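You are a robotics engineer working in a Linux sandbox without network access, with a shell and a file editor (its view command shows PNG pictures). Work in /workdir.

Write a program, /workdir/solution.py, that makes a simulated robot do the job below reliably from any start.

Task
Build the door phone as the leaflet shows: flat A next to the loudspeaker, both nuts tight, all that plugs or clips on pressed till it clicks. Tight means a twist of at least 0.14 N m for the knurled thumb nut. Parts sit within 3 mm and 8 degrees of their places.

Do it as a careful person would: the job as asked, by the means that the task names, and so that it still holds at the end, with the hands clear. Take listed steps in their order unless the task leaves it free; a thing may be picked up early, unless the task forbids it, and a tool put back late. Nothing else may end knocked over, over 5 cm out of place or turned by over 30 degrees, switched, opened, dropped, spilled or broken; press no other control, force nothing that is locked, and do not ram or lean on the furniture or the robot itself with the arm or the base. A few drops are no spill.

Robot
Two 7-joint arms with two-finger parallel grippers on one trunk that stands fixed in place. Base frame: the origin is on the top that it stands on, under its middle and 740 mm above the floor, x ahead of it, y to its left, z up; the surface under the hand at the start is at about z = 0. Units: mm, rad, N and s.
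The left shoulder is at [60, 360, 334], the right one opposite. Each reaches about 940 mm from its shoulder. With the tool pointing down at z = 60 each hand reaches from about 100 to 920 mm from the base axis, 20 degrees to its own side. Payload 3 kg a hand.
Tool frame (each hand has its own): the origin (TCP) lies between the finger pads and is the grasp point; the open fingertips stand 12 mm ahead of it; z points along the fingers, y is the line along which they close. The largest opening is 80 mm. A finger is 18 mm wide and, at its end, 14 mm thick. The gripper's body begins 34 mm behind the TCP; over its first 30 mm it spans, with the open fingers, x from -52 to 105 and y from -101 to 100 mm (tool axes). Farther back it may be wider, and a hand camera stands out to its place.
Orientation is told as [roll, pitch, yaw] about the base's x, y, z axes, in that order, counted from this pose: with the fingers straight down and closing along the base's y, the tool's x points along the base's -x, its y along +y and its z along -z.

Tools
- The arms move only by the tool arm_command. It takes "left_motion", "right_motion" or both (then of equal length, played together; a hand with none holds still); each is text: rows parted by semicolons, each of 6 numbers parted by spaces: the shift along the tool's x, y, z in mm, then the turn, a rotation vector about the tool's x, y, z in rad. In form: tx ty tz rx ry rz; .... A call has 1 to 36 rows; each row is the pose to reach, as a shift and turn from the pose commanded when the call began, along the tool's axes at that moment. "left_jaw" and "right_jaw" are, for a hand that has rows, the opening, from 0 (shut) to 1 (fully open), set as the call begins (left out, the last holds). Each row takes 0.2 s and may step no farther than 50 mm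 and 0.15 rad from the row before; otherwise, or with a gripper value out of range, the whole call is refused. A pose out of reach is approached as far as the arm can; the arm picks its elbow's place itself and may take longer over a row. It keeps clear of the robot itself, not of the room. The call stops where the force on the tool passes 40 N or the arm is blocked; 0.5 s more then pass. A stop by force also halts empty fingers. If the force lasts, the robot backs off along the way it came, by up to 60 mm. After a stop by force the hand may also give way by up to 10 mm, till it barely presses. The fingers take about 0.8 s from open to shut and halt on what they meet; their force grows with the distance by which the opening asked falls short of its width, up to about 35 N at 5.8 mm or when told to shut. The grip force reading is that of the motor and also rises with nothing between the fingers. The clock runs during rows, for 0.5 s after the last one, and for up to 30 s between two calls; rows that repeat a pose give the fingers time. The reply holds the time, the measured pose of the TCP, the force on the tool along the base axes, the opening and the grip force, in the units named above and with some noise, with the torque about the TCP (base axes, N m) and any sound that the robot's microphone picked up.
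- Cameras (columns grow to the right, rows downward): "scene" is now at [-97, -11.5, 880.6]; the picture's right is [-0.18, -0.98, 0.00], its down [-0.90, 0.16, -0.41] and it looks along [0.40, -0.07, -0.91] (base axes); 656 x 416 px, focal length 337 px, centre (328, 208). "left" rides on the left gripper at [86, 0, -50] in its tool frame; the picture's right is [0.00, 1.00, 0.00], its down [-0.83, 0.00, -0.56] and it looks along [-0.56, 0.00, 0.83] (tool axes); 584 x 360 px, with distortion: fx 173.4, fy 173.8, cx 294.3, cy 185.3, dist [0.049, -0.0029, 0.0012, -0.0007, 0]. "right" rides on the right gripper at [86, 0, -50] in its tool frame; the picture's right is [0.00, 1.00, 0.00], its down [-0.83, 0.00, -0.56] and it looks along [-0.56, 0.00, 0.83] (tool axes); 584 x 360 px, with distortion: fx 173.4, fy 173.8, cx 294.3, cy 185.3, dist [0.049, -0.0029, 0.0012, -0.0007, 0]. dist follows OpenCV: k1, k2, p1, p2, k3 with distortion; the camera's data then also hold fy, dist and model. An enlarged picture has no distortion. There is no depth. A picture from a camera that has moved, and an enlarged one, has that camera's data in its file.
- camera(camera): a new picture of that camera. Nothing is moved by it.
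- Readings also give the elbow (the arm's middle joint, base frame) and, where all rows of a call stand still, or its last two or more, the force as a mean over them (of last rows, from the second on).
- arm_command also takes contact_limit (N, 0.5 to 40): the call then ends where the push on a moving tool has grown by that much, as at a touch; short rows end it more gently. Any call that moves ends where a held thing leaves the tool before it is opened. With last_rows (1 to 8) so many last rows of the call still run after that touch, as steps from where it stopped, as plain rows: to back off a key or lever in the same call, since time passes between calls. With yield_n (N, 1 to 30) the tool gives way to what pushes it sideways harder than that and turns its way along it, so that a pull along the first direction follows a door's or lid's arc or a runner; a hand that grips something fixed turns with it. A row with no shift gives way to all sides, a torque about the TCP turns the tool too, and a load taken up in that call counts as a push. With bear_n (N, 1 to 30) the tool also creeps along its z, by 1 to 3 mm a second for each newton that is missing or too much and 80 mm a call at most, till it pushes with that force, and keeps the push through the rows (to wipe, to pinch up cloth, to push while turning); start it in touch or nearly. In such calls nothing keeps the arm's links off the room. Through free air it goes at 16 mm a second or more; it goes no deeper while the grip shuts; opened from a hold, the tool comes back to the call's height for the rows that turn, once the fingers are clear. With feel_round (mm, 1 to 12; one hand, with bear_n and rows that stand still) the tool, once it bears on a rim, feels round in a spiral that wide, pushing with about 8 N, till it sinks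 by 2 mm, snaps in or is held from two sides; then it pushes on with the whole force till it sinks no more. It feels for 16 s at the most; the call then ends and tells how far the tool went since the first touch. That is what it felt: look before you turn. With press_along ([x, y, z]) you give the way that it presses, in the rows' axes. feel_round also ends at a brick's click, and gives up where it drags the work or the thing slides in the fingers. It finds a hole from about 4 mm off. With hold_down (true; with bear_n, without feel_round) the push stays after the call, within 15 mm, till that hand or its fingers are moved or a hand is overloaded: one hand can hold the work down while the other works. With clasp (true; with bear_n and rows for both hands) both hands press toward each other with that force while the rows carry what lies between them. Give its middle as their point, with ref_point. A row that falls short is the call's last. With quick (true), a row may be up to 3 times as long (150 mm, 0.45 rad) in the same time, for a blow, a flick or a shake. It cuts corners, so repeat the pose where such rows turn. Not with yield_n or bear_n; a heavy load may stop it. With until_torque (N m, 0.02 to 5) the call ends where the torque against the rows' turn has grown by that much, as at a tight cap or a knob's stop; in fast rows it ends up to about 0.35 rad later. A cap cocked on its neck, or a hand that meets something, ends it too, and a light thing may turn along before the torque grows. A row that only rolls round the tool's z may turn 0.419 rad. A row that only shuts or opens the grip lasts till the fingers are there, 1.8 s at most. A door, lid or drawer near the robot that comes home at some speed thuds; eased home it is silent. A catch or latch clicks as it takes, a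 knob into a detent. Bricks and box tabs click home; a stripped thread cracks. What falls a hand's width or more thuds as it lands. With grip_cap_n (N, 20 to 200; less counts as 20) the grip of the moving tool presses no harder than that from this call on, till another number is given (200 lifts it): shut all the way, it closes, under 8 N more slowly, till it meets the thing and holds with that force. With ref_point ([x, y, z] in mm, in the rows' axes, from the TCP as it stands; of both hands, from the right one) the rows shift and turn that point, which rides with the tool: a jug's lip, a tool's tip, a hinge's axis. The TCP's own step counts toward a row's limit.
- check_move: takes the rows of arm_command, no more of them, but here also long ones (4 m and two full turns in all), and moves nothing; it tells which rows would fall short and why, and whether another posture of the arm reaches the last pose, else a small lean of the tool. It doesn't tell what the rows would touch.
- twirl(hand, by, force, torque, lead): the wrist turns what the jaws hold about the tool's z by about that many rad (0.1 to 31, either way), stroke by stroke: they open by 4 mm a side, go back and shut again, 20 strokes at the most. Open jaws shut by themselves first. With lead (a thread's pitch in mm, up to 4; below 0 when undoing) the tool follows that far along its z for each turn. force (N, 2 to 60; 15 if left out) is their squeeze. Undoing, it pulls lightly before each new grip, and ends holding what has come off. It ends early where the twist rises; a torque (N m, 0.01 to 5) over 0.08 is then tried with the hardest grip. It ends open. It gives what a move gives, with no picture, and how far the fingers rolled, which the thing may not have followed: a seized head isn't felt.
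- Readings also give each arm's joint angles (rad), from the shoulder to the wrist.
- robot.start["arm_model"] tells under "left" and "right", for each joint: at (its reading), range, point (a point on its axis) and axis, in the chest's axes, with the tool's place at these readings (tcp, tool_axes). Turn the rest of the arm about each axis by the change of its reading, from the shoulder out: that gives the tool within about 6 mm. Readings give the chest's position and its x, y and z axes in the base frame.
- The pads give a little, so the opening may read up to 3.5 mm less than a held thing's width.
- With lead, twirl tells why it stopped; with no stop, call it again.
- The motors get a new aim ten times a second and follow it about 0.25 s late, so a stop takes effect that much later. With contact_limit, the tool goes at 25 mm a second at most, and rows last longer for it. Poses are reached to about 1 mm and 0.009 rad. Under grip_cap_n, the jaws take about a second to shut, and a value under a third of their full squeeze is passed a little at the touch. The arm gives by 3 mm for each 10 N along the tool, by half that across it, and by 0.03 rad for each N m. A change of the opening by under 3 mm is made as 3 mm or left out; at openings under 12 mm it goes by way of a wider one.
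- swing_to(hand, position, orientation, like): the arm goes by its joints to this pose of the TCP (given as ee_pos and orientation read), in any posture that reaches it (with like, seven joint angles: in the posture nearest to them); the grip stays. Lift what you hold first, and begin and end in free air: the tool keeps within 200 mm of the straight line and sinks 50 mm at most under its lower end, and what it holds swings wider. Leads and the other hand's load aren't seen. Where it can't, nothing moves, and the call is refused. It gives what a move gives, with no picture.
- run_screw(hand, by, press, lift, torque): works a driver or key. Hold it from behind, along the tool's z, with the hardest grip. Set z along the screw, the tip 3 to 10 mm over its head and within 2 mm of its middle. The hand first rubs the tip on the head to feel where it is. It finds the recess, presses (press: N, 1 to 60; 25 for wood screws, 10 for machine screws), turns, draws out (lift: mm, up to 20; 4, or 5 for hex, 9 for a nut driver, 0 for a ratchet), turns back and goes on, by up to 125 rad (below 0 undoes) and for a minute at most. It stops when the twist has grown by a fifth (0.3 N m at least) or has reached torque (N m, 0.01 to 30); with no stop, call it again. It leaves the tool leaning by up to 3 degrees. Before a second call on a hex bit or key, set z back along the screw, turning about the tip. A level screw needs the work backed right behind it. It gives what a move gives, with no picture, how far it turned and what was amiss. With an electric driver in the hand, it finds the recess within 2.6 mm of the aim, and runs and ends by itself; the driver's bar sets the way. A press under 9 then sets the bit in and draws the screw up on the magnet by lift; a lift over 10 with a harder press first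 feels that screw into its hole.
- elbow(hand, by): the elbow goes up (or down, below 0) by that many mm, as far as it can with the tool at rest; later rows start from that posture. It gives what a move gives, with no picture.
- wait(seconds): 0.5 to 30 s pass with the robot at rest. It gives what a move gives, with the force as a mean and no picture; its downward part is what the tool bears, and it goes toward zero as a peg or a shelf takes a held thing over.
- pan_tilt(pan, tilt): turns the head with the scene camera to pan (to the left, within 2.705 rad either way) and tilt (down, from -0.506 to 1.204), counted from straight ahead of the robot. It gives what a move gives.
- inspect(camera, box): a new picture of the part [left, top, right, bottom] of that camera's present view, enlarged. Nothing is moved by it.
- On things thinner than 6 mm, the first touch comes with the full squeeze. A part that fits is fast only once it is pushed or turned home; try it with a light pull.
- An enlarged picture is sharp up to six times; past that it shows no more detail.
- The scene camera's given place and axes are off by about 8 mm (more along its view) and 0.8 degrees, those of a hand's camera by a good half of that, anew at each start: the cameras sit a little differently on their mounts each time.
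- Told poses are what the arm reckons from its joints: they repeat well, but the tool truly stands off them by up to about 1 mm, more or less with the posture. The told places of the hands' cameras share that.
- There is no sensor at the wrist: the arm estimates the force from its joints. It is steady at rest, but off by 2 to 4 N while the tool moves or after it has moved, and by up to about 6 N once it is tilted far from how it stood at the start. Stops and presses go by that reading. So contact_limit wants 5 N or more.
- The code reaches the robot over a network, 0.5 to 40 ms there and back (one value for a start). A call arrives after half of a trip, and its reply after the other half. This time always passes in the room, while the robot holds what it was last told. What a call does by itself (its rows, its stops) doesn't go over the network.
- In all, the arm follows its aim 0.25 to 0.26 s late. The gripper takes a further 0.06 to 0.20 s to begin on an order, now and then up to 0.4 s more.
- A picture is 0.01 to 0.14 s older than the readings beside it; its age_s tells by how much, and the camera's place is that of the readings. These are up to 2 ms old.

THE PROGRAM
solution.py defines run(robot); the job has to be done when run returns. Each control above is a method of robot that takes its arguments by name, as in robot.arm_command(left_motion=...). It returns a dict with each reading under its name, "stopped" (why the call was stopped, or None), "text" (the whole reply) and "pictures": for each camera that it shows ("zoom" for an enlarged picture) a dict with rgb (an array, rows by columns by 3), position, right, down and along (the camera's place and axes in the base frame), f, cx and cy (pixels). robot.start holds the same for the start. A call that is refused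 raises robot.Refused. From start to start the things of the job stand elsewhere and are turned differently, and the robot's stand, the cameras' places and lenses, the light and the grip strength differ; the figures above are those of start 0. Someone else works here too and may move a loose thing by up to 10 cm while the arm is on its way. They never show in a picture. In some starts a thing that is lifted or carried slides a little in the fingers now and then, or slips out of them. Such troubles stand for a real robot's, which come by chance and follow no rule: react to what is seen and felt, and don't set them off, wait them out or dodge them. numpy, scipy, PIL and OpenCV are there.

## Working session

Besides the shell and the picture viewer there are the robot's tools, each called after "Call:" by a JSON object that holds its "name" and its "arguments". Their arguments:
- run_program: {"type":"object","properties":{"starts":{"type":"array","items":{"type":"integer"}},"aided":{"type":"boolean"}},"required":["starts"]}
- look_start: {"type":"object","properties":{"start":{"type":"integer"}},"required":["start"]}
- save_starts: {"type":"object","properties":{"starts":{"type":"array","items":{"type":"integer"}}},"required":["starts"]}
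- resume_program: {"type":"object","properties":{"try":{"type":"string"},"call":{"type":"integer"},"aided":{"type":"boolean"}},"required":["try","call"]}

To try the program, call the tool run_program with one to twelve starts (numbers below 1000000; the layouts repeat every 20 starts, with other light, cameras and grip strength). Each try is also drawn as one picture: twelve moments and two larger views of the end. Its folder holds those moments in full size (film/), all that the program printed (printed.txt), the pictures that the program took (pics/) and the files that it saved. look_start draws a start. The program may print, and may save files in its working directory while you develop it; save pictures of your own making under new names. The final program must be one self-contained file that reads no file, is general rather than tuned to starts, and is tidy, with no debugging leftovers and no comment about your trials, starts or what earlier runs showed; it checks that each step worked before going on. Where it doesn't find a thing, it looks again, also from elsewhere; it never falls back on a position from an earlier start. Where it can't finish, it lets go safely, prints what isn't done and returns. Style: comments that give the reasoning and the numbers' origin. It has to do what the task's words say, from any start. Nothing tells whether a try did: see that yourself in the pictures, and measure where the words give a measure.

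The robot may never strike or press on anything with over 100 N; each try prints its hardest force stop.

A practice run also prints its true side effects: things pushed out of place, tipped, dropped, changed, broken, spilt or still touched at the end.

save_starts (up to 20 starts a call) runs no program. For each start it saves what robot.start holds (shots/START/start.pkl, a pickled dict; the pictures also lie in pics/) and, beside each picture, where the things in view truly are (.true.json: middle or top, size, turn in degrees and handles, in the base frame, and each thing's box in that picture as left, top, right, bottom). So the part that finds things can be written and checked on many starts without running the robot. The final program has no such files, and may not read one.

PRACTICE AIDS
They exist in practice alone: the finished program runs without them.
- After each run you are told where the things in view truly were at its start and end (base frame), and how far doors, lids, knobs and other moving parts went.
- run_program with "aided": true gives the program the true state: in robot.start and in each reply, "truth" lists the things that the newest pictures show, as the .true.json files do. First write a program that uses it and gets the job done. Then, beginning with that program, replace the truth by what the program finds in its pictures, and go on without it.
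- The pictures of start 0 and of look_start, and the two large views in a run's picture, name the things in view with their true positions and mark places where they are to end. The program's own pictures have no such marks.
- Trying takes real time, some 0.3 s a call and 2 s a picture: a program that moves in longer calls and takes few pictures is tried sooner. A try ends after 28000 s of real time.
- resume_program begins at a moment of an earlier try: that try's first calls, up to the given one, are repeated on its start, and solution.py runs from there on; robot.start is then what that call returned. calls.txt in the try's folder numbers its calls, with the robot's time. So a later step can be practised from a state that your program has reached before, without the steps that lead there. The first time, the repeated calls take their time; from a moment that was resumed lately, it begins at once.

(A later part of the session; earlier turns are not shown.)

```bash
cd /workdir && cat src/d_parts.py src/l_job.py
```

```text
# ---------------------------------------------------------------------------
# The parts: their bulk, where they can be gripped, and where they belong
# ---------------------------------------------------------------------------


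def block(size, low, high, at=(0, 0)):
    """A box, or with one size a cylinder, as (frame, size, is round)."""
    return pose([*at, (low + high) / 2]), (size[0], size[-1], high - low), len(size) == 1


def placed_blocks(frame, blocks):
    return [(frame @ own, size, is_round) for own, size, is_round in blocks]


@dataclass(eq=False)
class Kind:
    """One kind of part.

    grips: (block, axis) for each pair of faces that the jaws can take.
    rests: the part's directions that point up when it lies still on a level top, the usual one first.
    seats: where its foot ends up, in the chassis' frame.
    entry: how far it goes in from the first possible touch.
    catch: from how far above its seat a light push no longer takes it down.
    symmetry: how often it looks the same in a full turn; 0 if it is round.
    """

    name: str
    shape: Shape
    blocks: list
    grips: list
    rests: list
    seats: list
    entry: float
    catch: float = 0.0
    symmetry: int = 1
    clicks: bool = False
    paint: str = "dark"


def round_kind(name, faces, diameter, height, seats, entry, rests=(EZ, -EZ), shank=0, **more):
    whole = block((diameter,), 0, height)
    return Kind(name, Shape(faces, 0.7), [whole], [(block((diameter,), shank, height), 1), (whole, 2)],
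                rests, seats, entry, symmetry=0, **more)


def plate_kind(letter, colour, x):
    body, whole = block((14, 26), 7, 25), block((14, 26), 0, 25)
    return Kind(f"name plate {letter}", Shape(plate_faces(colour), 0.7), [whole],
                [(body, 1), (body, 0), (block((11, 23), 0, 25), 2)], (EZ, EX, EY, -EZ), [(x, PLATE_Y, 11)], 7,
                symmetry=2, paint=colour)


CAMERA_BODY, LENS, FOB_BODY = block((30, 30), 5, 17), block((14,), 17, 29), block((28, 40), 5, 19)
HOOD_WALLS = [block((3, 65), 0, 52, (-31, 0))] + [
    block((length, 3), 0, height, (length / 2 - 32.5, y)) for y in (-31, 31) for length, height in ((45, 52), (65, 42))]

CAMERA = Kind("camera module", Shape(camera_faces(), 0.7), [block((30, 30), 0, 17), LENS],
              [(CAMERA_BODY, 1), (CAMERA_BODY, 0), (LENS, 1)], (EZ,), [(CAMERA_X, 0, 11)], 5, 3, clicks=True,
              paint="green")
SPEAKER = round_kind("loudspeaker", speaker_faces(), 36, 15, [(SPEAKER_X, 0, 10)], 5)
FOB = Kind("fob reader", Shape(fob_faces(), 0.7), [block((28, 40), 0, 19)],
           [(FOB_BODY, 1), (FOB_BODY, 0), (block((18, 26), 0, 19), 2)], (EZ, -EZ, EX, -EX), [(FOB_X, 0, 11)], 5,
           2, clicks=True, paint="blue")
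PLATES = [plate_kind(*plate) for plate in zip("ABC", ("red", "yellow", "teal"), FLATS_X)]
# The push beside the fob reader goes in first, while the fingers still have room on its other side.
PUSH = round_kind("bell push", push_faces(), 13, 26, [(x, PUSH_Y, 11) for x in FLATS_X[::-1]], 7, rests=(EX, -EZ),
                  shank=7, catch=1.5, clicks=True, paint="chrome")
# The cover is taken at its middle, as the pads can't keep it level from elsewhere.
COVER = Kind("cover", Shape(cover_faces()), [block((276, 58), 0, 30)], [(block((14, 58), 0, 30), 1)], (EZ,),
             [(0, 0, 4)], 20, paint="steel")
NUT = round_kind("thumb nut", nut_faces(), 20, 15, [(x, 0, 34) for x in (-STUD_X, STUD_X)], 8, (EZ, EX, -EZ),
                 catch=5)
BEZEL = round_kind("lens bezel", bezel_faces(), 26, 12, [(CAMERA_X, 0, 34)], 6, catch=3, clicks=True)
# The hood is taken over its centre of mass; pressed nearer its closed end, it tips instead of clicking.
HOOD = Kind("rain hood", Shape(hood_faces()), HOOD_WALLS,
            [(block((22, 65), 0, 52, (-11, 0)), 1), (block((3, 20), 0, 52, (-31, 0)), 0)], (EZ, EX, EY, -EY),
            [(-109, 0, 4)], 30, 25, clicks=True)

# In the order of the leaflet's steps.
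KINDS = [CAMERA, SPEAKER, FOB, *PLATES, PUSH, COVER, NUT, BEZEL, HOOD]
STEPS = [(kind, seat) for kind in KINDS for seat in kind.seats]

FIXTURE = Shape(base_faces() + socket_faces() + nest_faces(), 2)
NEST_SHAPES = {at: Shape(socket(rect, outer, hole, 0, NEST_HEIGHT, "dark", at), 2) for outer, hole, at in NESTS}
LEAFLET = Shape(leaflet_faces(), 2)
CAPTION = Shape([(rect(144, 7, DECAL, (0, -70.5)), "white")], 2)  # the line of print on the board
# Board, nests and chassis in the chassis' frame; then the heap of cloth and the post beyond the board's TOP end.
BENCH = ([block(BOARD_SIZE, -BOARD_TOP, 0, BOARD_MIDDLE), block(CRADLE, 0, 5), block((270, 52), 0, 10),
          block((27, 27), 0, 16, (CAMERA_X, 0)), block((43.4,), 0, 15, (SPEAKER_X, 0)),
          block((25, 33), 0, 16, (FOB_X, 0))]
         + [block(outer, 0, NEST_HEIGHT, at) for outer, _, at in NESTS]
         + [block((16, 46), 0, 18, (x, 0)) for x in FLATS_X]
         + [block((size,), 0, top, (x, 0)) for x in (-STUD_X, STUD_X) for size, top in ((9, 31), (5, 42))]
         + [block((230,), -BOARD_TOP, 70, (-489, 121)), block((170,), 0, 135, (-489, 121)),
            block((140,), 0, 900, (-710, 210))])
TABLE = block((4000, 4000), -100, 0)
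LEAFLET_BLOCKS = placed_blocks(LEAFLET_SHEET, [block(LEAFLET_SIZE, -150, 0, (0, 155))])


@functools.lru_cache(maxsize=2)
def assembly(seated):
    """The chassis with these parts built in.

    The base's edges don't count, as it is dark on dark. Nor do those of the small parts, which have
    play, except when the cover is next: then they hide the sockets, and the cover has to pass over them.
    """
    faces, backing = socket_faces(), base_faces()
    cover_is_next = STEPS[len(seated):][:1] == [(COVER, COVER.seats[0])]
    for kind, seat in seated:
        counted = faces if kind is COVER or cover_is_next else backing
        counted.extend((corners + seat, colour) for corners, colour in kind.shape.faces)
    return Shape(faces, backing=backing)


@dataclass(eq=False)
class Part:
    """A part and where it was last seen; hold is the tool's pose in its frame while a hand has it."""

    kind: Kind
    frame: np.ndarray
    score: float = 0.0
    hand: str = None
    hold: np.ndarray = None
    width: float = 0.0

    @property
    def middle(self):
        return place(self.frame, self.kind.shape.middle)


class Scene:
    """Where everything is believed to be."""

    def __init__(self):
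        self.chassis = self.leaflet = None
        self.loose = []  # parts that lie about
        self.seated = ()  # (kind, seat) of the parts that are built in
        self.lost_at = None  # where a part was last before it went missing
        self.failed = []  # (hand, tool pose) of the picks that came to nothing
        self.mistaken = []  # parts that weren't there when a hand came for them
        self.standpoints = itertools.cycle(((0, 0), (-70, 60), (60, -60)))  # so that each survey sees it differently

    def lying(self, kind):
        return [part for part in self.loose if part.kind is kind]

    def lose(self, part):
        self.loose = [other for other in self.loose if other is not part]
        self.lost_at = part.middle

    def distrust(self, kind, frame):
        """What to take off the score of a match, if the hand has come there in vain before."""
        middle = place(frame, kind.shape.middle)
        return 0.1 * sum(part.kind is kind and np.linalg.norm(part.middle - middle) < 15 for part in self.mistaken)

    def seat_frame(self, seat):
        return self.chassis @ pose(seat)

    def items(self, without=None):
        """(kind, frame) of all parts that aren't in a hand."""
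        return ([(kind, self.seat_frame(seat)) for kind, seat in self.seated]
                + [(part.kind, part.frame) for part in self.loose if part is not without])

    def blocks(self, without=None):
        blocks = [TABLE]
        if self.chassis is not None:
            blocks += placed_blocks(self.chassis, BENCH)
        if self.leaflet is not None:
            blocks += placed_blocks(self.leaflet, LEAFLET_BLOCKS)
        for kind, frame in self.items(without):
            blocks += placed_blocks(frame, kind.blocks)
        return blocks

    def level(self, points, margin=0.0):
        """Height of the table, or of the board for places within that margin of it."""
        local = place(inverse(self.chassis), points)[..., :2] - BOARD_MIDDLE
        return BOARD_TOP * (np.abs(local) < np.divide(BOARD_SIZE, 2) + margin).all(-1)

    def nests_under(self, point):
        local = place(inverse(self.chassis), point)[:2]
        return [(shape, self.chassis) for at, shape in NEST_SHAPES.items() if np.linalg.norm(local - at) < 8]

    def over_phone(self, point):
        return (np.abs(place(inverse(self.chassis), point)[:2]) < (142, 30)).all()

    def ground(self, point):
        """The place under a point where a thing would lie; on the phone that is the sockets or the cover."""
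        phone = 34 if any(kind is COVER for kind, _ in self.seated) else 15
        return np.r_[point[:2], self.level(point) + phone * self.over_phone(point)]


# ---------------------------------------------------------------------------
# The job
# ---------------------------------------------------------------------------

ATTEMPTS = 12  # for each step
MISHAPS = Trouble, ValueError, IndexError, cv2.error  # a picture with nothing to fit may end in one of the last three


def missing_kinds(rig):
    """One entry for each part whose whereabouts aren't known."""
    kinds = [kind for kind, _ in STEPS[len(rig.scene.seated):]]
    for part in rig.scene.loose + [rig.held] * bool(rig.held):
        kinds.remove(part.kind)
    return kinds


def survey(scene, views, wanted, least=FAINT, anywhere=False):
    scene.loose += search(scene, views, wanted, place(scene.chassis, [0, 23, 0]), (200, 540), scene.loose, least, anywhere)


def get_ready(rig):
    """Find the bench, calibrate both hands' cameras and find the parts."""
    for more_tries in (True, True, False):
        try:
            clear_hands(rig)
            find_bench(rig)
            sightings, views, offset = [], [], next(rig.scene.standpoints)
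            for hand in HANDS:
                calibrate(rig, hand, sightings)
                views.append(survey_view(rig, hand, offset))
                measure_leaflet(rig, hand)
            return survey(rig.scene, views, missing_kinds(rig))
        except MISHAPS as trouble:
            if not more_tries:
                raise
            print(f"Looking again: {trouble}.")


def hunt(rig, kind):
    """Look for a part: where it was lost, else all over the bench."""
    scene = rig.scene
    if scene.lost_at is not None:
        spot, scene.lost_at = scene.ground(scene.lost_at), None
        view = rig.view(watch(rig, spot, 300), spot, 140)
        scene.loose += search(scene, [view], missing_kinds(rig), spot, (130, 130), scene.loose)
    if scene.lying(kind):
        return
    offset = next(scene.standpoints)
    views = [survey_view(rig, hand, offset) for hand in HANDS]
    # A doubtful match may be sitting on the part that is missing.
    scene.loose = [part for part in scene.loose if part.score > 0.5]
    survey(scene, views, missing_kinds(rig))
    if not scene.lying(kind):
        # It may have fallen on the phone. The best match anywhere will do, as a close look comes next.
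        survey(scene, views, [kind], POSSIBLE, anywhere=True)
    if not scene.lying(kind):
        raise Trouble(f"the {kind.name} can't be found")


def carry_on(rig, planner, only_to_move=False):
    """Do the next thing with the held part: seat it, else hand it over, else put it where it is easier to take."""
    part = rig.held
    hold = part.hand, part.hold, part.width
    if not only_to_move:
        cost, seated = planner.seating(*hold)
        if cost < np.inf:
            return seat_part(rig, planner, seated)
        cost, giving = planner.handing(*hold)
        if cost < np.inf:
            return hand_over(rig, planner, giving)
    cost, frame = planner.setting_down(*hold)
    if cost == np.inf:
        raise Trouble(f"there is no place to put the {part.kind.name}")
    set_down(rig, frame)


def build_in(rig, kind, seat):
    """One step of the leaflet, tried again from whatever state a mishap has left."""
    scene, troubles, moves, stale = rig.scene, 0, 0, 0
    for _ in range(4 * ATTEMPTS):
        stale += 1
        try:
            if rig.held:
                # A hold that leads nowhere is given up, and the part is taken anew.
                moves += 1
                carry_on(rig, Planner(rig, rig.held, seat), only_to_move=moves > 4 or rig.held.kind is not kind)
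            elif stale > 12:
                # A step takes five turns at most if all goes well: things aren't as they are believed to be.
                scene.loose, scene.lost_at, stale = [], None, 0
            elif scene.lying(kind):
                # The part that was handled last is the last in the list.
                moves, planner = 0, Planner(rig, scene.lying(kind)[-1], seat)
                try:
                    take(rig, planner)
                except Cramped:
                    make_room(rig, planner)
            else:
                hunt(rig, kind)
        except MISHAPS as trouble:
            print(f"{kind.name}: {trouble}")
            troubles += 1
        if (kind, seat) in scene.seated:
            return
        if troubles == ATTEMPTS:
            break
    raise Trouble(f"gave up on the {kind.name}")


def clear_hands(rig):
    if rig.held:
        carry_on(rig, Planner(rig, rig.held, rig.held.kind.seats[0]), only_to_move=True)
    for hand in sorted(HANDS, key=lambda hand: rig.tool(hand)[2, 3]):
        rig.park(hand)


def run(robot):
    rig = Rig(robot, Scene())
    try:
        get_ready(rig)
        for kind, seat in STEPS:
            build_in(rig, kind, seat)
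    except MISHAPS as trouble:
        print(f"Stopped: {trouble}.")
    try:
        clear_hands(rig)
    except MISHAPS as trouble:
        print(f"The hands aren't clear: {trouble}.")
    left = [kind.name for kind, _ in STEPS[len(rig.scene.seated):]]
    print("Not built in: " + ", ".join(left) + "." if left else "The door phone is built.")
```

```bash
cd /workdir && cat src/k_handle.py
```

```text
# ---------------------------------------------------------------------------
# Handling: taking, handing over, setting down and seating a part
# ---------------------------------------------------------------------------

LIGHT_PUSH, FIRM_PUSH = 12.0, 33.0  # N; push fits take up to 25 N, and the arm stops by itself at 40 N
NUT_SIZE, NUT_PITCH, NUT_RUN = 20.0, 1.0, 4.5  # mm; the thread takes this far above the cover
NUT_TWIST = 0.2  # N m; the 0.14 asked for, and what the wrist's estimate may be off by


@contextlib.contextmanager
def noting_failure(scene, hand, target):
    """Keeps in mind a pose at which something went wrong, so that the next plan differs."""
    try:
        yield
    except Trouble:
        scene.failed.append((hand, target))
        raise


def close_on(rig, part, pick):
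    """From the standoff, feel the way to the part and grip it."""
    hand, target = pick.hand, part.frame @ pick.spin @ pick.tool
    rig.move(hand, backed_off(target, STANDOFF - 5))
    free = rig.force(hand)
    if rig.feel(hand, target):
        rig.ease_off(hand, free, target[:3, 2], 0.6)
    if not differs(rig.tool(hand), target, 3, 0.05):
        rig.grip(hand, 0)
        # The pads give by a good millimetre.
        if abs(rig.opening(hand) + 1.2 - pick.width) < 2.5:
            found = inverse(part.frame @ pick.spin) @ rig.tool(hand)
            part.hand, part.width, part.hold = hand, pick.width, pose(found[:3, 3], pick.hold[:3, :3])
            rig.held = part
            return
        rig.grip(hand, pick.opening)
    rig.slide(hand, backed_off(rig.tool(hand), STANDOFF))
    raise Trouble(f"the {hand} hand didn't get hold of the {part.kind.name}")


def take(rig, planner, only_to_move=False):
    """Pick a part up. It is looked at from above and again just before the grip, as it may be moved at any time."""
    scene, part, looked = rig.scene, planner.part, False
    for _ in range(5):
        pick, planned, close = planner.pick(only_to_move), part.frame, False
        if pick:
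            hand, target = pick.hand, planned @ pick.spin @ pick.tool
            close = looked and not differs(rig.tool(hand), backed_off(target, HOVER), 80, 0.4)
            with noting_failure(scene, hand, target):
                if close:
                    rig.move(hand, backed_off(target, STANDOFF), opening=pick.opening)
                else:
                    rig.travel(hand, backed_off(target, HOVER))
        elif looked:
            raise Cramped(f"there is no way to take the {part.kind.name} where it lies")
        else:
            hand = watch(rig, part.middle, 190)
            target = rig.tool(hand)
        try:
            if not look_at(rig, hand, part, afresh=not close):
                raise Trouble(f"the {part.kind.name} isn't where it was")
            if close and not differs(planned, part.frame, 2.5, 0.12):
                close_on(rig, part, pick)
                break
        except Trouble:
            scene.failed.append((hand, target))
            scene.mistaken.append(part)
            scene.lose(part)
            raise
        looked = True
    else:
        raise Trouble(f"the {part.kind.name} looks different each time")
    scene.loose.remove(part)
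    # Straight up out of a nest first.
    rig.slide(hand, shifted(rig.tool(hand), (NEST_HEIGHT + 4) * EZ), 6)
    rig.slide(hand, backed_off(rig.tool(hand), STANDOFF))
    look_in_hand(rig)


def make_room(rig, planner):
    """For a part that the fingers can't get at: take a neighbour away, else shove the part itself."""
    scene, part = rig.scene, planner.part
    own = Blocks(placed_blocks(part.frame, part.kind.blocks))
    for other in sorted(scene.loose, key=lambda other: np.linalg.norm(other.middle - part.middle)):
        # An opened finger takes up about 25 mm.
        if other is not part and own.gap(placed_balls(other.frame, outline(other.kind))) < 25:
            with contextlib.suppress(Cramped):
                return take(rig, Planner(rig, other, other.kind.seats[0]), only_to_move=True)
    cost, move = planner.shoving()
    if cost == np.inf:
        scene.lose(part)
        raise Trouble(f"the {part.kind.name} can't be shoved either")
    hand, tool, shift = move
    with noting_failure(scene, hand, tool):
        rig.travel(hand, backed_off(tool, STANDOFF))
    rig.grip(hand, 0)
    if rig.feel(hand, tool) or rig.feel(hand, shifted(tool, shift), LIGHT_PUSH):
        scene.failed.append((hand, tool))
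    part.frame = shifted(part.frame, (rig.tool(hand) - tool)[:3, 3] * [1, 1, 0])
    scene.lose(part)
    rig.slide(hand, backed_off(shifted(rig.tool(hand), -2 * unit(shift)), STANDOFF), 12)


def let_go(rig):
    part, rig.held = rig.held, None
    part.frame = rig.tool(part.hand) @ inverse(part.hold)
    rig.scene.loose.append(part)
    rig.grip(part.hand, part.width + LET_GO)
    rig.slide(part.hand, backed_off(rig.tool(part.hand), STANDOFF), 12)


def set_down(rig, frame):
    part = rig.held
    target = frame @ part.hold
    rig.travel(part.hand, shifted(target, 35 * EZ))
    free = rig.force(part.hand)
    if rig.feel(part.hand, shifted(target, -1.5 * EZ)):
        rig.ease_off(part.hand, free, -EZ)
    let_go(rig)


def hand_over(rig, planner, giving):
    part, giver = rig.held, rig.held.hand
    rig.travel(giver, giving)
    look_in_hand(rig)
    cost, pick = planner.taking(giver, part.hold, part.width, rig.tool(giver))
    if cost == np.inf:
        return
    taker, shape = pick.hand, part.kind.shape
    rig.travel(taker, backed_off(part.frame @ pick.tool, HOVER), other=rig.joints(giver))
    look_in_hand(rig)
    rig.move(taker, backed_off(part.frame @ pick.tool, STANDOFF), opening=pick.opening)
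    # The two arms disagree by up to 2 mm, so the taker goes by its own camera.
    view = rig.view(taker, part.middle, shape.radius + 14)
    view.explain(view.screens)
    starts = [part.frame, best_placings(shape, view, [part.frame], grid_shifts(4, 0.5, view.frame[:3, :3]), 1, 0.4)[0][1]]
    fit = max((fit_edges(shape, start, [view], leeway(start, np.eye(3), [1.0] * 3, [0.03] * 3)) for start in starts),
              key=lambda fit: fit.found)
    part.frame = fit.frame if fit.found > 0.4 else part.frame
    opening = part.width + 2 * LET_GO
    try:
        close_on(rig, part, pick)
    except Trouble:
        rig.slide(taker, backed_off(rig.tool(taker), STANDOFF))
        raise
    rig.grip(giver, opening)
    rig.move(giver, backed_off(rig.tool(giver), HOVER), 15)
    look_in_hand(rig)


def line_up(rig, planner, seated):
    """Bring the held part over its seat. Returns the tool's pose with the part at home, or None if its hold is no good."""
    scene, part = rig.scene, rig.held
    hand, kind = part.hand, part.kind
    spin = inverse(scene.seat_frame(planner.seat)) @ seated

    def over(height):
        return shifted(scene.seat_frame(planner.seat) @ spin @ part.hold, height * EZ)

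    # The cover would hide the whole chassis from the camera, so it waits beside it.
    aside = 100 * scene.chassis[:3, 1] * (kind is COVER)
    high = shifted(over(kind.entry + 30), aside)
    if differs(rig.tool(hand), high, 60, 0.3):
        rig.travel(hand, high)
    else:
        rig.move(hand, high)
    look_in_hand(rig)
    if planner.seating(hand, part.hold, part.width, seated)[0] == np.inf:
        return None
    view = rig.view(hand, place(scene.chassis, [*planner.seat[:2], planner.seat[2] + 10]), 40 + kind.shape.radius / 2)
    view.screens.append((kind.shape, part.frame))
    measure_chassis(rig, view)
    rig.move(hand, over(kind.entry + 30))
    if rig.feel(hand, over(kind.entry + 8)):
        raise Trouble(f"something is in the way of the {kind.name}")
    # Part and socket in one picture: what the camera and the arm are off by cancels out.
    view = rig.view(hand, place(rig.tool(hand) @ inverse(part.hold), [0, 0, 3]), kind.shape.radius + 22)
    measure_hold(rig, view)
    if kind is not COVER:
        measure_chassis(rig, view)
    return over(0)


def insert(rig, home):
    """Lower the held part into its seat with a light push; tells whether it went in."""
    hand, kind = rig.held.hand, rig.held.kind
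    free = rig.force(hand)

    def is_in():
        # Heights in the hand are good to about 1 mm.
        return rig.tool(hand)[2, 3] - home[2, 3] < kind.catch + 1.4

    # The joints stick by up to 0.7 mm; each stage makes up for what the last one missed.
    for height in (kind.entry + 4, kind.entry + 1, -1.5):
        if rig.feel(hand, shifted(home, height * EZ)):
            break
    if not is_in():
        rig.press(hand, free, LIGHT_PUSH, home)
    if not is_in():
        rig.ease_off(hand, free, -EZ)
        rig.rows(hand, np.zeros((4, 6)), bear_n=LIGHT_PUSH, feel_round=2.5, press_along=(-rig.tool(hand)[2, :3]).tolist())
    went_in = is_in()
    if went_in and kind is not NUT:
        rig.press(hand, free, FIRM_PUSH if kind.clicks else LIGHT_PUSH, home)
    rig.ease_off(hand, free, -EZ)
    return went_in


def press_home(rig, kind, seat):
    """Press on a part with the fingertips, if it slid in the grip before it clicked."""
    scene = rig.scene
    # The hood has no lid, so the fingers stand on its side walls. Else they stand in line with the phone, clear of the plates.
    x, opening, yaw = (-7, 48, 0) if kind is HOOD else (0, 0, np.pi / 2)
    top = scene.seat_frame(seat) @ pose([x, 0, kind.shape.corners[:, 2].max() + FINGERTIP], DOWN)
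    room = Blocks(scene.blocks())
    hand, home = min(itertools.product(HANDS, (yawed(top, yaw), yawed(top, yaw - np.pi))),
                     key=lambda option: rig.posture(*option, room)[0])
    rig.travel(hand, shifted(home, 30 * EZ))
    rig.grip(hand, opening)
    free = rig.force(hand)
    rig.feel(hand, shifted(home, -EZ))
    rig.press(hand, free, FIRM_PUSH, home)
    rig.ease_off(hand, free, -EZ)
    rig.slide(hand, shifted(home, STANDOFF * EZ))
    return hand


def tighten(rig, hand, seat):
    """Run down a nut that stands on its stud, and tighten it; tells whether it came up firm after its full run."""
    # The fingertips stay 2 mm above the lens, which stands 6 mm above the cover: they hold the nut's top 7 mm.
    lowest = place(rig.scene.seat_frame(seat), [0, 0, 8 + FINGERTIP])
    rig.grip(hand, NUT_SIZE + 2 * LET_GO)
    height, rolled, firm = NUT_RUN, 0, 0
    # The twist is only an estimate, so it has to rise twice running.
    for _ in range(7):
        rig.move(hand, pose(lowest + height * EZ, rig.tool(hand)[:3, :3]), 6)
        angle = 3 if firm else 20
        # The hand follows the nut down as far as it may; a stroke's worth beyond that the arm gives.
        lead = float(np.clip(height / (angle / (2 * np.pi)), 0.1, NUT_PITCH))
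        reply = rig.call("twirl", hand=hand, by=angle, force=30, torque=NUT_TWIST, lead=lead)
        rolled, firm = rolled + reply["fingers rolled"], (firm + 1) * ("the twist" in reply["text"])
        height = max(height - lead * reply["fingers rolled"] / (2 * np.pi), 0)
        if firm == 2 or rig.opening(hand) < NUT_SIZE - 4:
            break
    # Last, a turn with the hardest grip: the pads slip on the knurl at about 0.22 N m, which spares the thread.
    rig.move(hand, pose(lowest, rig.tool(hand)[:3, :3]), 6, opening=NUT_SIZE + 2 * LET_GO)
    rig.grip(hand, 0)
    rig.rows(hand, [[0, 0, 0, 0, 0, angle] for angle in (0.1, 0.2, 0.3, 0.4, 0.5, 0.5)])
    rig.grip(hand, NUT_SIZE + 2 * LET_GO)
    rig.slide(hand, backed_off(rig.tool(hand), STANDOFF), 12)
    return firm == 2 and rolled > 2 * np.pi * NUT_RUN / NUT_PITCH


def unscrew(rig, hand, part, seat):
    """Take a nut off its stud again. It is never just pulled, as that would lift the whole phone."""
    rig.feel(hand, pose(place(rig.scene.seat_frame(seat), [0, 0, 10 + FINGERTIP]), rig.tool(hand)[:3, :3]))
    for _ in range(4):
        rig.call("twirl", hand=hand, by=-20, force=35, lead=-NUT_PITCH)
        # It ends open, unless it holds what has come off.
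        if rig.opening(hand) < NUT_SIZE + 2:
            break
    if abs(rig.opening(hand) - NUT_SIZE) < 3:
        rig.scene.loose.remove(part)
        rig.held, part.hand, part.hold = part, hand, pose([0, 0, 7 + FINGERTIP], DOWN)
    else:
        rig.scene.lose(part)
    rig.slide(hand, backed_off(rig.tool(hand), STANDOFF), 6)
    if rig.held:
        look_in_hand(rig)


def sits_right(rig, hand, part, seat):
    """Look whether the part that the hand has just left is in its seat; its frame is brought up to date."""
    scene, kind, before = rig.scene, part.kind, rig.scene.seated
    view = rig.view(hand, place(scene.seat_frame(seat), kind.shape.middle), min(kind.shape.radius + 28, 110))
    scene.seated += ((kind, seat),)
    with contextlib.suppress(Trouble):
        measure_chassis(rig, view)
    scene.seated = before
    home = spun_toward(kind, scene.seat_frame(seat), view.eye - part.middle)
    seen = fitted_in_phone(scene, kind, home, view)
    part.frame, part.score = seen.frame, seen.score
    return seen.score > 0.3 and not differs(home, seen.frame, 2.2, 0.09)


def seat_part(rig, planner, seated):
    """Put the held part in its seat, make it fast and check it. It stays in the hand if it has to be taken otherwise."""
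    scene, part, seat = rig.scene, rig.held, planner.seat
    hand, kind = part.hand, part.kind
    home = line_up(rig, planner, seated)
    if home is None:
        return
    clicks = rig.clicks
    if not insert(rig, home):
        rig.slide(hand, shifted(home, (kind.entry + 20) * EZ), 12)
        look_in_hand(rig)
        raise Trouble(f"the {kind.name} didn't go in")
    if kind is NUT:
        rig.held, part.frame = None, scene.seat_frame(seat)
        scene.loose.append(part)
        fast = tighten(rig, hand, seat)
    else:
        let_go(rig)
        for _ in range(2):
            if kind.clicks and rig.clicks <= clicks:
                hand = press_home(rig, kind, seat)
        fast = rig.clicks > clicks
    # What has clicked or come up firm can only be in its place, whatever a picture seems to show.
    if not sits_right(rig, hand, part, seat) and not fast:
        if kind is NUT:
            unscrew(rig, hand, part, seat)
        raise Trouble(f"the {kind.name} doesn't sit right")
    if kind.clicks and not fast:
        raise Trouble(f"the {kind.name} didn't click")
    scene.loose.remove(part)
    scene.seated += ((kind, seat),)
```

```bash
cd /workdir && cat src/j_look.py src/f_rig.py
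```

```text
# ---------------------------------------------------------------------------
# Close looks: at a part that lies, at a part in the hand, and at the chassis
# ---------------------------------------------------------------------------

PRINT_GRAIN = 0.2  # mm a pixel in the picture of a plate's lettering


@functools.lru_cache(maxsize=None)
def inked_word():
    """The word FLAT where it stands on a plate's top of 22 x 6 mm."""
    ink = np.zeros((round(6 / PRINT_GRAIN), round(22 / PRINT_GRAIN)), np.uint8)
    for stroke in np.round(16 * ((LETTERING.reshape(-1, 2, 2) + [11, 3]) / PRINT_GRAIN - 0.5)).astype(np.int32):
        cv2.polylines(ink, [stroke], False, 255, 2, cv2.LINE_AA, 4)
    return cv2.GaussianBlur(np.float32(ink), (0, 0), 1.3)


def legibility(frame, view):
    """How well a plate's top reads as FLAT in that frame, and with the plate turned end for end."""
    top = place(frame, [0, 0, 25])
    if view.scale(top) * frame[:3, 2] @ unit(view.eye - top) < 1.2:
        return np.zeros(2)
    along, up = np.meshgrid(*(np.arange(PRINT_GRAIN / 2 - half, half, PRINT_GRAIN) for half in (11.6, 4)))
    patch = view.sample(view.project(place(frame, np.stack([-up, along, 25 + 0 * up], -1))))
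    # The print is light on the dark plates and dark on the yellow one.
    level = patch.mean(-1)
    ink = np.abs(level - np.median(level))
    return np.array([cv2.matchTemplate(ink, np.ascontiguousarray(inked_word()[::way, ::way]),
                                       cv2.TM_CCOEFF_NORMED).max() for way in (1, -1)])


def bore_shade(frame, view, end):
    """The brightness in the middle of a nut's end, as a share of that round it."""
    x, y = np.meshgrid(*[np.arange(-7, 7.1, 0.25)] * 2)
    level = view.sample(view.project(place(frame, np.stack([x, y, end + 0 * x], -1)))).mean(-1)
    level, radius = cv2.GaussianBlur(level, (0, 0), 3), np.hypot(x, y)
    return (level[radius < 2.5].min() + 5) / (np.percentile(level[(radius > 4.5) & (radius < 7)], 25) + 5)


def righted(kind, frame, view):
    """The frame, turned end for end if a name plate's lettering or a nut's bore says so."""
    if kind in PLATES:
        straight, turned = legibility(frame, view)
        if turned > max(straight + 0.08, 0.4):
            return frame @ pose(axes=about(2, np.pi))
    elif kind is NUT:
        facing = frame[:3, 2] @ unit(view.eye - place(frame, kind.shape.middle))
        # Only the foot has a bore. It reads about 0.3, and the plain top 0.85 and more.
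        if abs(facing) > 0.35 and (bore_shade(frame, view, 15 * (facing > 0)) < 0.7) == (facing > 0):
            return frame @ pose(15 * EZ, about(0, np.pi))
    return frame


def refitted(scene, part, views):
    """The part fitted anew from where it was last seen."""
    views[0].explain(views[0].screens)
    starts = part.frame, sharpened(part.kind.shape, views[0], part.frame)
    return max((settled(scene, part.kind, start, views) for start in starts), key=lambda fitted: fitted.score)


def fitted_in_phone(scene, kind, frame, view):
    """A part that stands in the phone, fitted by those of its edges that the phone doesn't hide."""
    phone = [(assembly(scene.seated), scene.chassis)] * (kind is not COVER)
    fit = fit_edges(kind.shape, frame, [view], leeway(frame, np.eye(3), [1.5] * 3, [0.05] * 3), screens=phone)
    return Part(kind, righted(kind, fit.frame, view), fit.found - 0.1)


def look_at(rig, hand, part, afresh):
    """Bring a lying part's frame up to date; tells whether it is still about there.

    Afresh, all its attitudes are tried again, and its neighbours are measured too.
    """
    scene, kind = rig.scene, part.kind
    view = rig.view(hand, part.middle, min(kind.shape.radius + (30 if afresh else 15), 130))
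    others = [other for other in scene.loose if other is not part]
    options = [refitted(scene, part, [view])]
    if afresh or options[0].score < part.score - 0.15:
        options += search(scene, [view], [kind], part.middle, (0, 0), others)
    if scene.over_phone(part.middle):
        options.append(fitted_in_phone(scene, kind, part.frame, view))
    best = max(options, key=lambda option: option.score)
    if best.score < LIKELY:
        return False
    part.frame, part.score = spun_toward(kind, righted(kind, best.frame, view), part.frame[:3, 0]), best.score
    for other in others:
        if afresh and showing([view], other.middle, 5):
            again = refitted(scene, other, [view])
            other.frame = again.frame if again.score > 0.55 else other.frame
    return True


def measure_hold(rig, view):
    """Fit the held part to a picture of its own hand's camera. It may have slid or turned between the pads."""
    part = rig.held
    shape, tool = part.kind.shape, rig.tool(part.hand)
    expected = tool @ inverse(part.hold)
    middle = place(expected, shape.middle)
    sight = unit(np.cross(tool[:3, 1], np.cross(middle - view.eye, tool[:3, 1])))
    frames = [shifted(turned_about(expected, tool[:3, 3], angle * tool[:3, 1]), depth * sight)
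              for angle in np.arange(-6, 7) * min(0.08, 3 / shape.radius) for depth in range(-12, 13, 3)]
    shifts = np.outer(np.arange(-12, 12.1, 0.5), np.cross(sight, tool[:3, 1]))
    view.explain(view.screens)
    starts = [expected] + [frame for _, frame in best_placings(shape, view, frames, shifts, 3, 0.4)]
    # The pads centre the part and square it; only in their own plane is it free.
    fits = [fit_edges(shape, start, [view], leeway(start, tool[:3, :3], [2, 0.5, 2], [0.015, 0.1, 0.015]))
            for start in starts]
    unturned = leeway(expected, tool[:3, :3], [1, 0.5, 1], [0.01, 0.002, 0.01])
    fits += [fit_edges(shape, expected, [view], unturned, reaches) for reaches in ((2.5, 1.2, 0.7), (0.9, 0.7))]

    def merit(fit):
        """Mostly it hasn't moved, and a small turn or a shift along the sight shows only faintly."""
        step = step_between(expected, fit.frame)
        return fit.found - min(0.015 * np.linalg.norm(step[:3]), 0.05) - min(3 * np.linalg.norm(step[3:]), 0.04)

    fit = max(fits, key=merit)
    if fit.found < 0.4:
        raise Trouble(f"the {part.kind.name} doesn't sit in the fingers as it should")
    part.frame, part.score = righted(part.kind, fit.frame, view), fit.found
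    part.hold = inverse(part.frame) @ tool
    view.screens.append((shape, part.frame))


def look_in_hand(rig):
    part = rig.held
    middle = place(rig.tool(part.hand) @ inverse(part.hold), part.kind.shape.middle)
    measure_hold(rig, rig.view(part.hand, middle, part.kind.shape.radius + 12))


def measure_chassis(rig, view):
    """Bring the chassis' frame up to date: its board lies loose, and each posture of an arm errs differently."""
    scene = rig.scene
    view.explain(view.screens)
    # The wider the search, the more millimetres of edge it takes to rule out a chance match.
    for reach, least in ((4, 50), (25, 120), (110, 200)):
        fit = track(assembly(scene.seated), levelled(scene.chassis), view, reach, 1.5)
        if fit.found > 0.5 and fit.length > least:
            scene.chassis = fit.frame
            return
    raise Trouble("the chassis isn't where it was")


def watch(rig, point, distance):
    """Bring a camera over a place; returns the hand, which is the one that gets there most easily."""
    room, options = Blocks(rig.scene.blocks()), []
    for hand, yaw, angle, (tip, roll) in itertools.product(
            HANDS, np.arange(-2, 3) * np.pi / 4, (0.3, 0.6), ((0, 0), (0.4, 0), (0.4, 0.4), (0.4, -0.4))):
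        tool = aimed(rig, hand, point, distance, turn(EY * tip) @ turn(EX * roll) @ turn(EZ * yaw) @ DOWN, angle)
        sight = point - place(tool, rig.camera_mount(hand)[:3, 3])
        far = np.linalg.norm(rig.tool(hand)[:3, 3] - tool[:3, 3]) / 500
        options.append((2 * angle_between(sight, -EZ) + 0.2 * abs(yaw) + far + 9 * (tool[2, 3] < 90), hand, tool))
    cost, best = cheapest(np.array([option[0] for option in options]),
                          lambda k: (rig.posture(*options[k][1:], room)[0], options[k][1:]))
    if cost == np.inf:
        raise Trouble(f"neither camera gets a view of {point.round()}")
    rig.travel(*best)
    return best[0]


# ---------------------------------------------------------------------------
# Moving the robot and taking its pictures
# ---------------------------------------------------------------------------

SWING_HEIGHT = 150.0  # a swing may sink by 50 mm, and the tallest part is 61 mm high
HOVER, STANDOFF = 95.0, 45.0  # from where a hand takes its first and its last look before it grips
STIFFNESS = 3.3  # N for each mm that the arm gives along the tool
FAST, SLOW = 45.0, 3.0  # mm a row; a touch at the slow pace stays far under 100 N
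TOUCH = 7.0  # N; the force reading wanders by up to 4 N while the arm moves
PARKED = {hand: pose([360, 400 * side, 600], DOWN) for hand, side in HANDS.items()}


class Trouble(Exception):
    """A step didn't go as planned."""


class Refused(Trouble):
    """The robot turned a call down, and nothing moved."""


class Cramped(Trouble):
    """The fingers have no room beside a part."""


def told_frame(picture):
    axes = np.c_[picture["right"], picture["down"], picture["along"]]
    return pose(picture["position"], Rotation.from_matrix(axes).as_matrix())


def backed_off(tool, distance):
    return shifted(tool, -distance * tool[:3, 2])


def raised(tool, height):
    """The tool drawn back along its fingers to at least that height."""
    return backed_off(tool, max(height - tool[2, 3], 0) / max(-tool[2, 2], 0.6))


class Rig:
    """The robot, with what it last read and what its hands hold."""

    def __init__(self, robot, scene):
        self.robot, self.scene, self.reading = robot, scene, robot.start
        self.held = None
        self.clicks = 0
        self.lenses = {name: robot.start["pictures"][name] for name in ("scene", *HANDS)}
        self.told_mounts = {hand: inverse(self.tool(hand)) @ told_frame(self.lenses[hand]) for hand in HANDS}
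        self.corrections = {hand: np.eye(4) for hand in HANDS}  # of the cameras' mounts, in the tool's frame
        self.gains = {hand: np.ones(3, np.float32) for hand in HANDS}  # of the cameras' red, green and blue

    def call(self, name, **arguments):
        try:
            reply = getattr(self.robot, name)(**arguments)
        except self.robot.Refused as refusal:
            raise Refused(f"the robot refused: {refusal}") from None
        if "left_ee_pos" in reply:
            self.reading = reply
        # A catch snaps as it takes and pops as it lets go.
        heard = "".join(line for line in reply["text"].splitlines() if line.startswith("heard"))
        self.clicks += heard.count("snap") - heard.count("pop")
        return reply

    def tool(self, hand):
        axes = Rotation.from_euler("xyz", self.reading[hand + "_orientation"]).as_matrix() @ DOWN
        return pose(self.reading[hand + "_ee_pos"], axes)

    def joints(self, hand):
        return np.array(self.reading[hand + "_joint angles"])

    def opening(self, hand):
        return self.reading[hand + "_gripper_width"]

    def force(self, hand):
        return np.array(self.reading[hand + "_wrist_force"])

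    def check_hold(self):
        part = self.held
        if part and self.opening(part.hand) < part.width - min(3, part.width / 2):
            self.held, part.frame = None, self.tool(part.hand) @ inverse(part.hold)
            self.scene.lose(part)
            raise Trouble(f"the {part.kind.name} slipped out of the fingers")

    def rows(self, hand, steps, opening=None, **options):
        if opening is not None:
            options[hand + "_jaw"] = float(np.clip(opening / FULL_OPENING, 0, 1))
        options[hand + "_motion"] = ";".join(" ".join(f"{x:.4f}" for x in step) for step in steps)
        reply = self.call("arm_command", **options)
        self.check_hold()
        return reply

    def grip(self, hand, opening):
        """Set the jaws and wait for them."""
        self.rows(hand, np.zeros((3, 6)), opening)

    def slide(self, hand, target, pace=FAST, **options):
        """Go straight toward a pose; tells whether a force stopped the hand on its way."""
        for _ in range(4):
            way = step_between(self.tool(hand), target)
            count = int(max(np.linalg.norm(way[:3]) / pace, np.linalg.norm(way[3:]) / 0.14)) + 1
            reply = self.rows(hand, [way * (k + 1) / count for k in range(min(count, 36))], **options)
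            if reply["stopped"] or count <= 36:
                break
        return bool(reply["stopped"])

    def move(self, hand, target, pace=FAST, **options):
        """Go straight to a pose through free air."""
        for allowed in (0.8, 4):
            if self.slide(hand, target, pace, **options):
                break
            if not differs(self.tool(hand), target, allowed, allowed / 80):
                return
        raise Trouble(f"the {hand} hand didn't get to {target[:3, 3].round()}")

    def feel(self, hand, target, limit=TOUCH):
        """Go slowly toward a pose; tells whether the hand touched something."""
        return self.slide(hand, target, SLOW, contact_limit=limit)

    def creep(self, hand, shift):
        step = np.r_[shift @ self.tool(hand)[:3, :3], 0, 0, 0]
        return self.rows(hand, [step / 2, step, step, step])

    def press(self, hand, free, force, home):
        """Push down in steps till that force is reached or something clicks; free is the force read before the touch."""
        clicks = self.clicks
        for _ in range(8):
            missing = force - (self.force(hand) - free)[2]
            # Once the hand is well below where it should end, the part is sliding between the pads.
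            if missing < 2 or self.clicks > clicks or self.tool(hand)[2, 3] < home[2, 3] - 2:
                return
            if self.creep(hand, -EZ * min(missing / (STIFFNESS + 0.5), 2.5))["stopped"]:
                return

    def ease_off(self, hand, free, direction, clearance=0.0):
        """Take back a push: after a touch the arm's aim lies deeper than the hand, by as much as the arm gives."""
        push = -(self.force(hand) - free) @ direction
        if push > 3 or clearance:
            self.creep(hand, -direction * (max(push, 0) / STIFFNESS + clearance))

    def posture(self, hand, tool, room, near=None, other=None):
        """(cost, joints) for a pose, with the other arm parked unless its joints are given."""
        other_arm = parked_balls(OTHER[hand]) if other is None else obstacle(OTHER[hand], other)
        return best_posture(hand, tool, room, other_arm, near)

    def load_balls(self, hand):
        """The fingers and what they hold, in the tool's frame."""
        balls = beads([0, -55, 0], [0, 55, 0], 5, 14)
        if self.held and self.held.hand == hand:
            balls = np.vstack([balls, as_balls(place(inverse(self.held.hold), self.held.kind.shape.points[::20]))])
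        return balls

    def swing(self, hand, joints):
        """Go to a posture by the joints; tells whether the controller agreed to it."""
        tool = arm_balls(hand, joints)[3][0]
        angles = Rotation.from_matrix(tool[:3, :3] @ DOWN).as_euler("xyz")
        try:
            reply = self.call("swing_to", hand=hand, position=tool[:3, 3].tolist(), orientation=angles.tolist(),
                              like=joints.tolist())
        except Refused:
            return False
        self.check_hold()
        if reply["stopped"]:
            raise Trouble(f"the {hand} arm was stopped in a swing")
        return True

    def go_by_joints(self, hand, joints):
        """Swings keep a wider margin from the robot than rows do, so rows take over where a swing is refused."""
        start = self.joints(hand)
        for hop in np.linspace(start, joints, int(np.abs(joints - start).max() / 0.6) + 2)[1:]:
            if self.swing(hand, joints):
                return
            if not self.swing(hand, hop):
                self.move(hand, arm_balls(hand, hop)[3][0])

    def travel(self, hand, target, other=None):
        """Up, over by a swing of the joints, and down to a pose in free air."""
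        if other is None:
            self.park(OTHER[hand])
        self.swing_over(hand, target, other)

    def swing_over(self, hand, target, other):
        # Parts that weren't seen yet may stand anywhere on the table.
        room, above = Blocks(self.scene.blocks() + [block((4000, 4000), 0, 40)]), raised(target, SWING_HEIGHT)
        if self.tool(hand)[2, 3] < SWING_HEIGHT - 5:
            self.slide(hand, raised(self.tool(hand), SWING_HEIGHT))
        load, other_arm = self.load_balls(hand), obstacle(OTHER[hand], self.joints(OTHER[hand]))
        ends = [self.posture(hand, above, room, near, other)[1] for near in (None, self.joints(hand))]

        def is_clear(start, end):
            balls, tools, own = body_gaps(hand, np.linspace(start, end, 14))
            balls = np.concatenate([balls, placed_balls(tools, load)], 1)
            gaps = np.min([room.gap(balls), own + 25, ball_gap(balls, other_arm) + 10], 0)
            return gaps.min() > min(30, gaps[0] - 3, gaps[-1] - 3)

        routes = (route_between(hand, self.joints(hand), end, is_clear, depth)
                  for depth in range(3) for end in ends if end is not None)
        route = next(filter(None, routes), None)
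        if route is None:
            raise Trouble(f"the {hand} arm finds no way to {target[:3, 3].round()}")
        for joints in route:
            self.go_by_joints(hand, joints)
        if differs(self.tool(hand), target, 8, 0.04):
            self.move(hand, target)

    def park(self, hand):
        if np.linalg.norm(self.tool(hand)[:3, 3] - PARKED[hand][:3, 3]) > 10:
            self.swing_over(hand, PARKED[hand], self.joints(OTHER[hand]))

    def camera_mount(self, hand):
        return self.corrections[hand] @ self.told_mounts[hand]

    def view(self, camera, point, half):
        """An enlarged picture that reaches so many mm above and below that point."""
        lens = self.lenses[camera]
        whole = View(lens, self.tool(camera) @ self.camera_mount(camera) if camera in HANDS else told_frame(lens))
        # Enlarging past six times shows no more.
        zoom = np.clip(whole.size[1] / (2 * half * whole.scale(point)), 1, 6)
        size = whole.size / zoom
        corner = np.clip(whole.project(point) - size / 2, 0, whole.size - size)
        box = np.round(np.r_[corner, corner + size]).astype(int).tolist()
        picture = self.call("inspect", camera=camera, box=box)["pictures"]["zoom"]
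        if camera not in HANDS:
            return View(picture, told_frame(picture))
        tool = self.tool(camera)
        view = View(picture, tool @ self.corrections[camera] @ inverse(tool) @ told_frame(picture))
        view.rgb *= self.gains[camera]
        view.screens = [(finger_shape(self.opening(hand)), self.tool(hand)) for hand in HANDS
                        if np.linalg.norm(self.tool(hand)[:3, 3] - tool[:3, 3]) < 150]
        return view


@functools.lru_cache(maxsize=None)
def parked_balls(hand):
    joints = best_posture(hand, PARKED[hand], Blocks([TABLE]), TRUNK[:1])[1]
    return obstacle(hand, joints)
```

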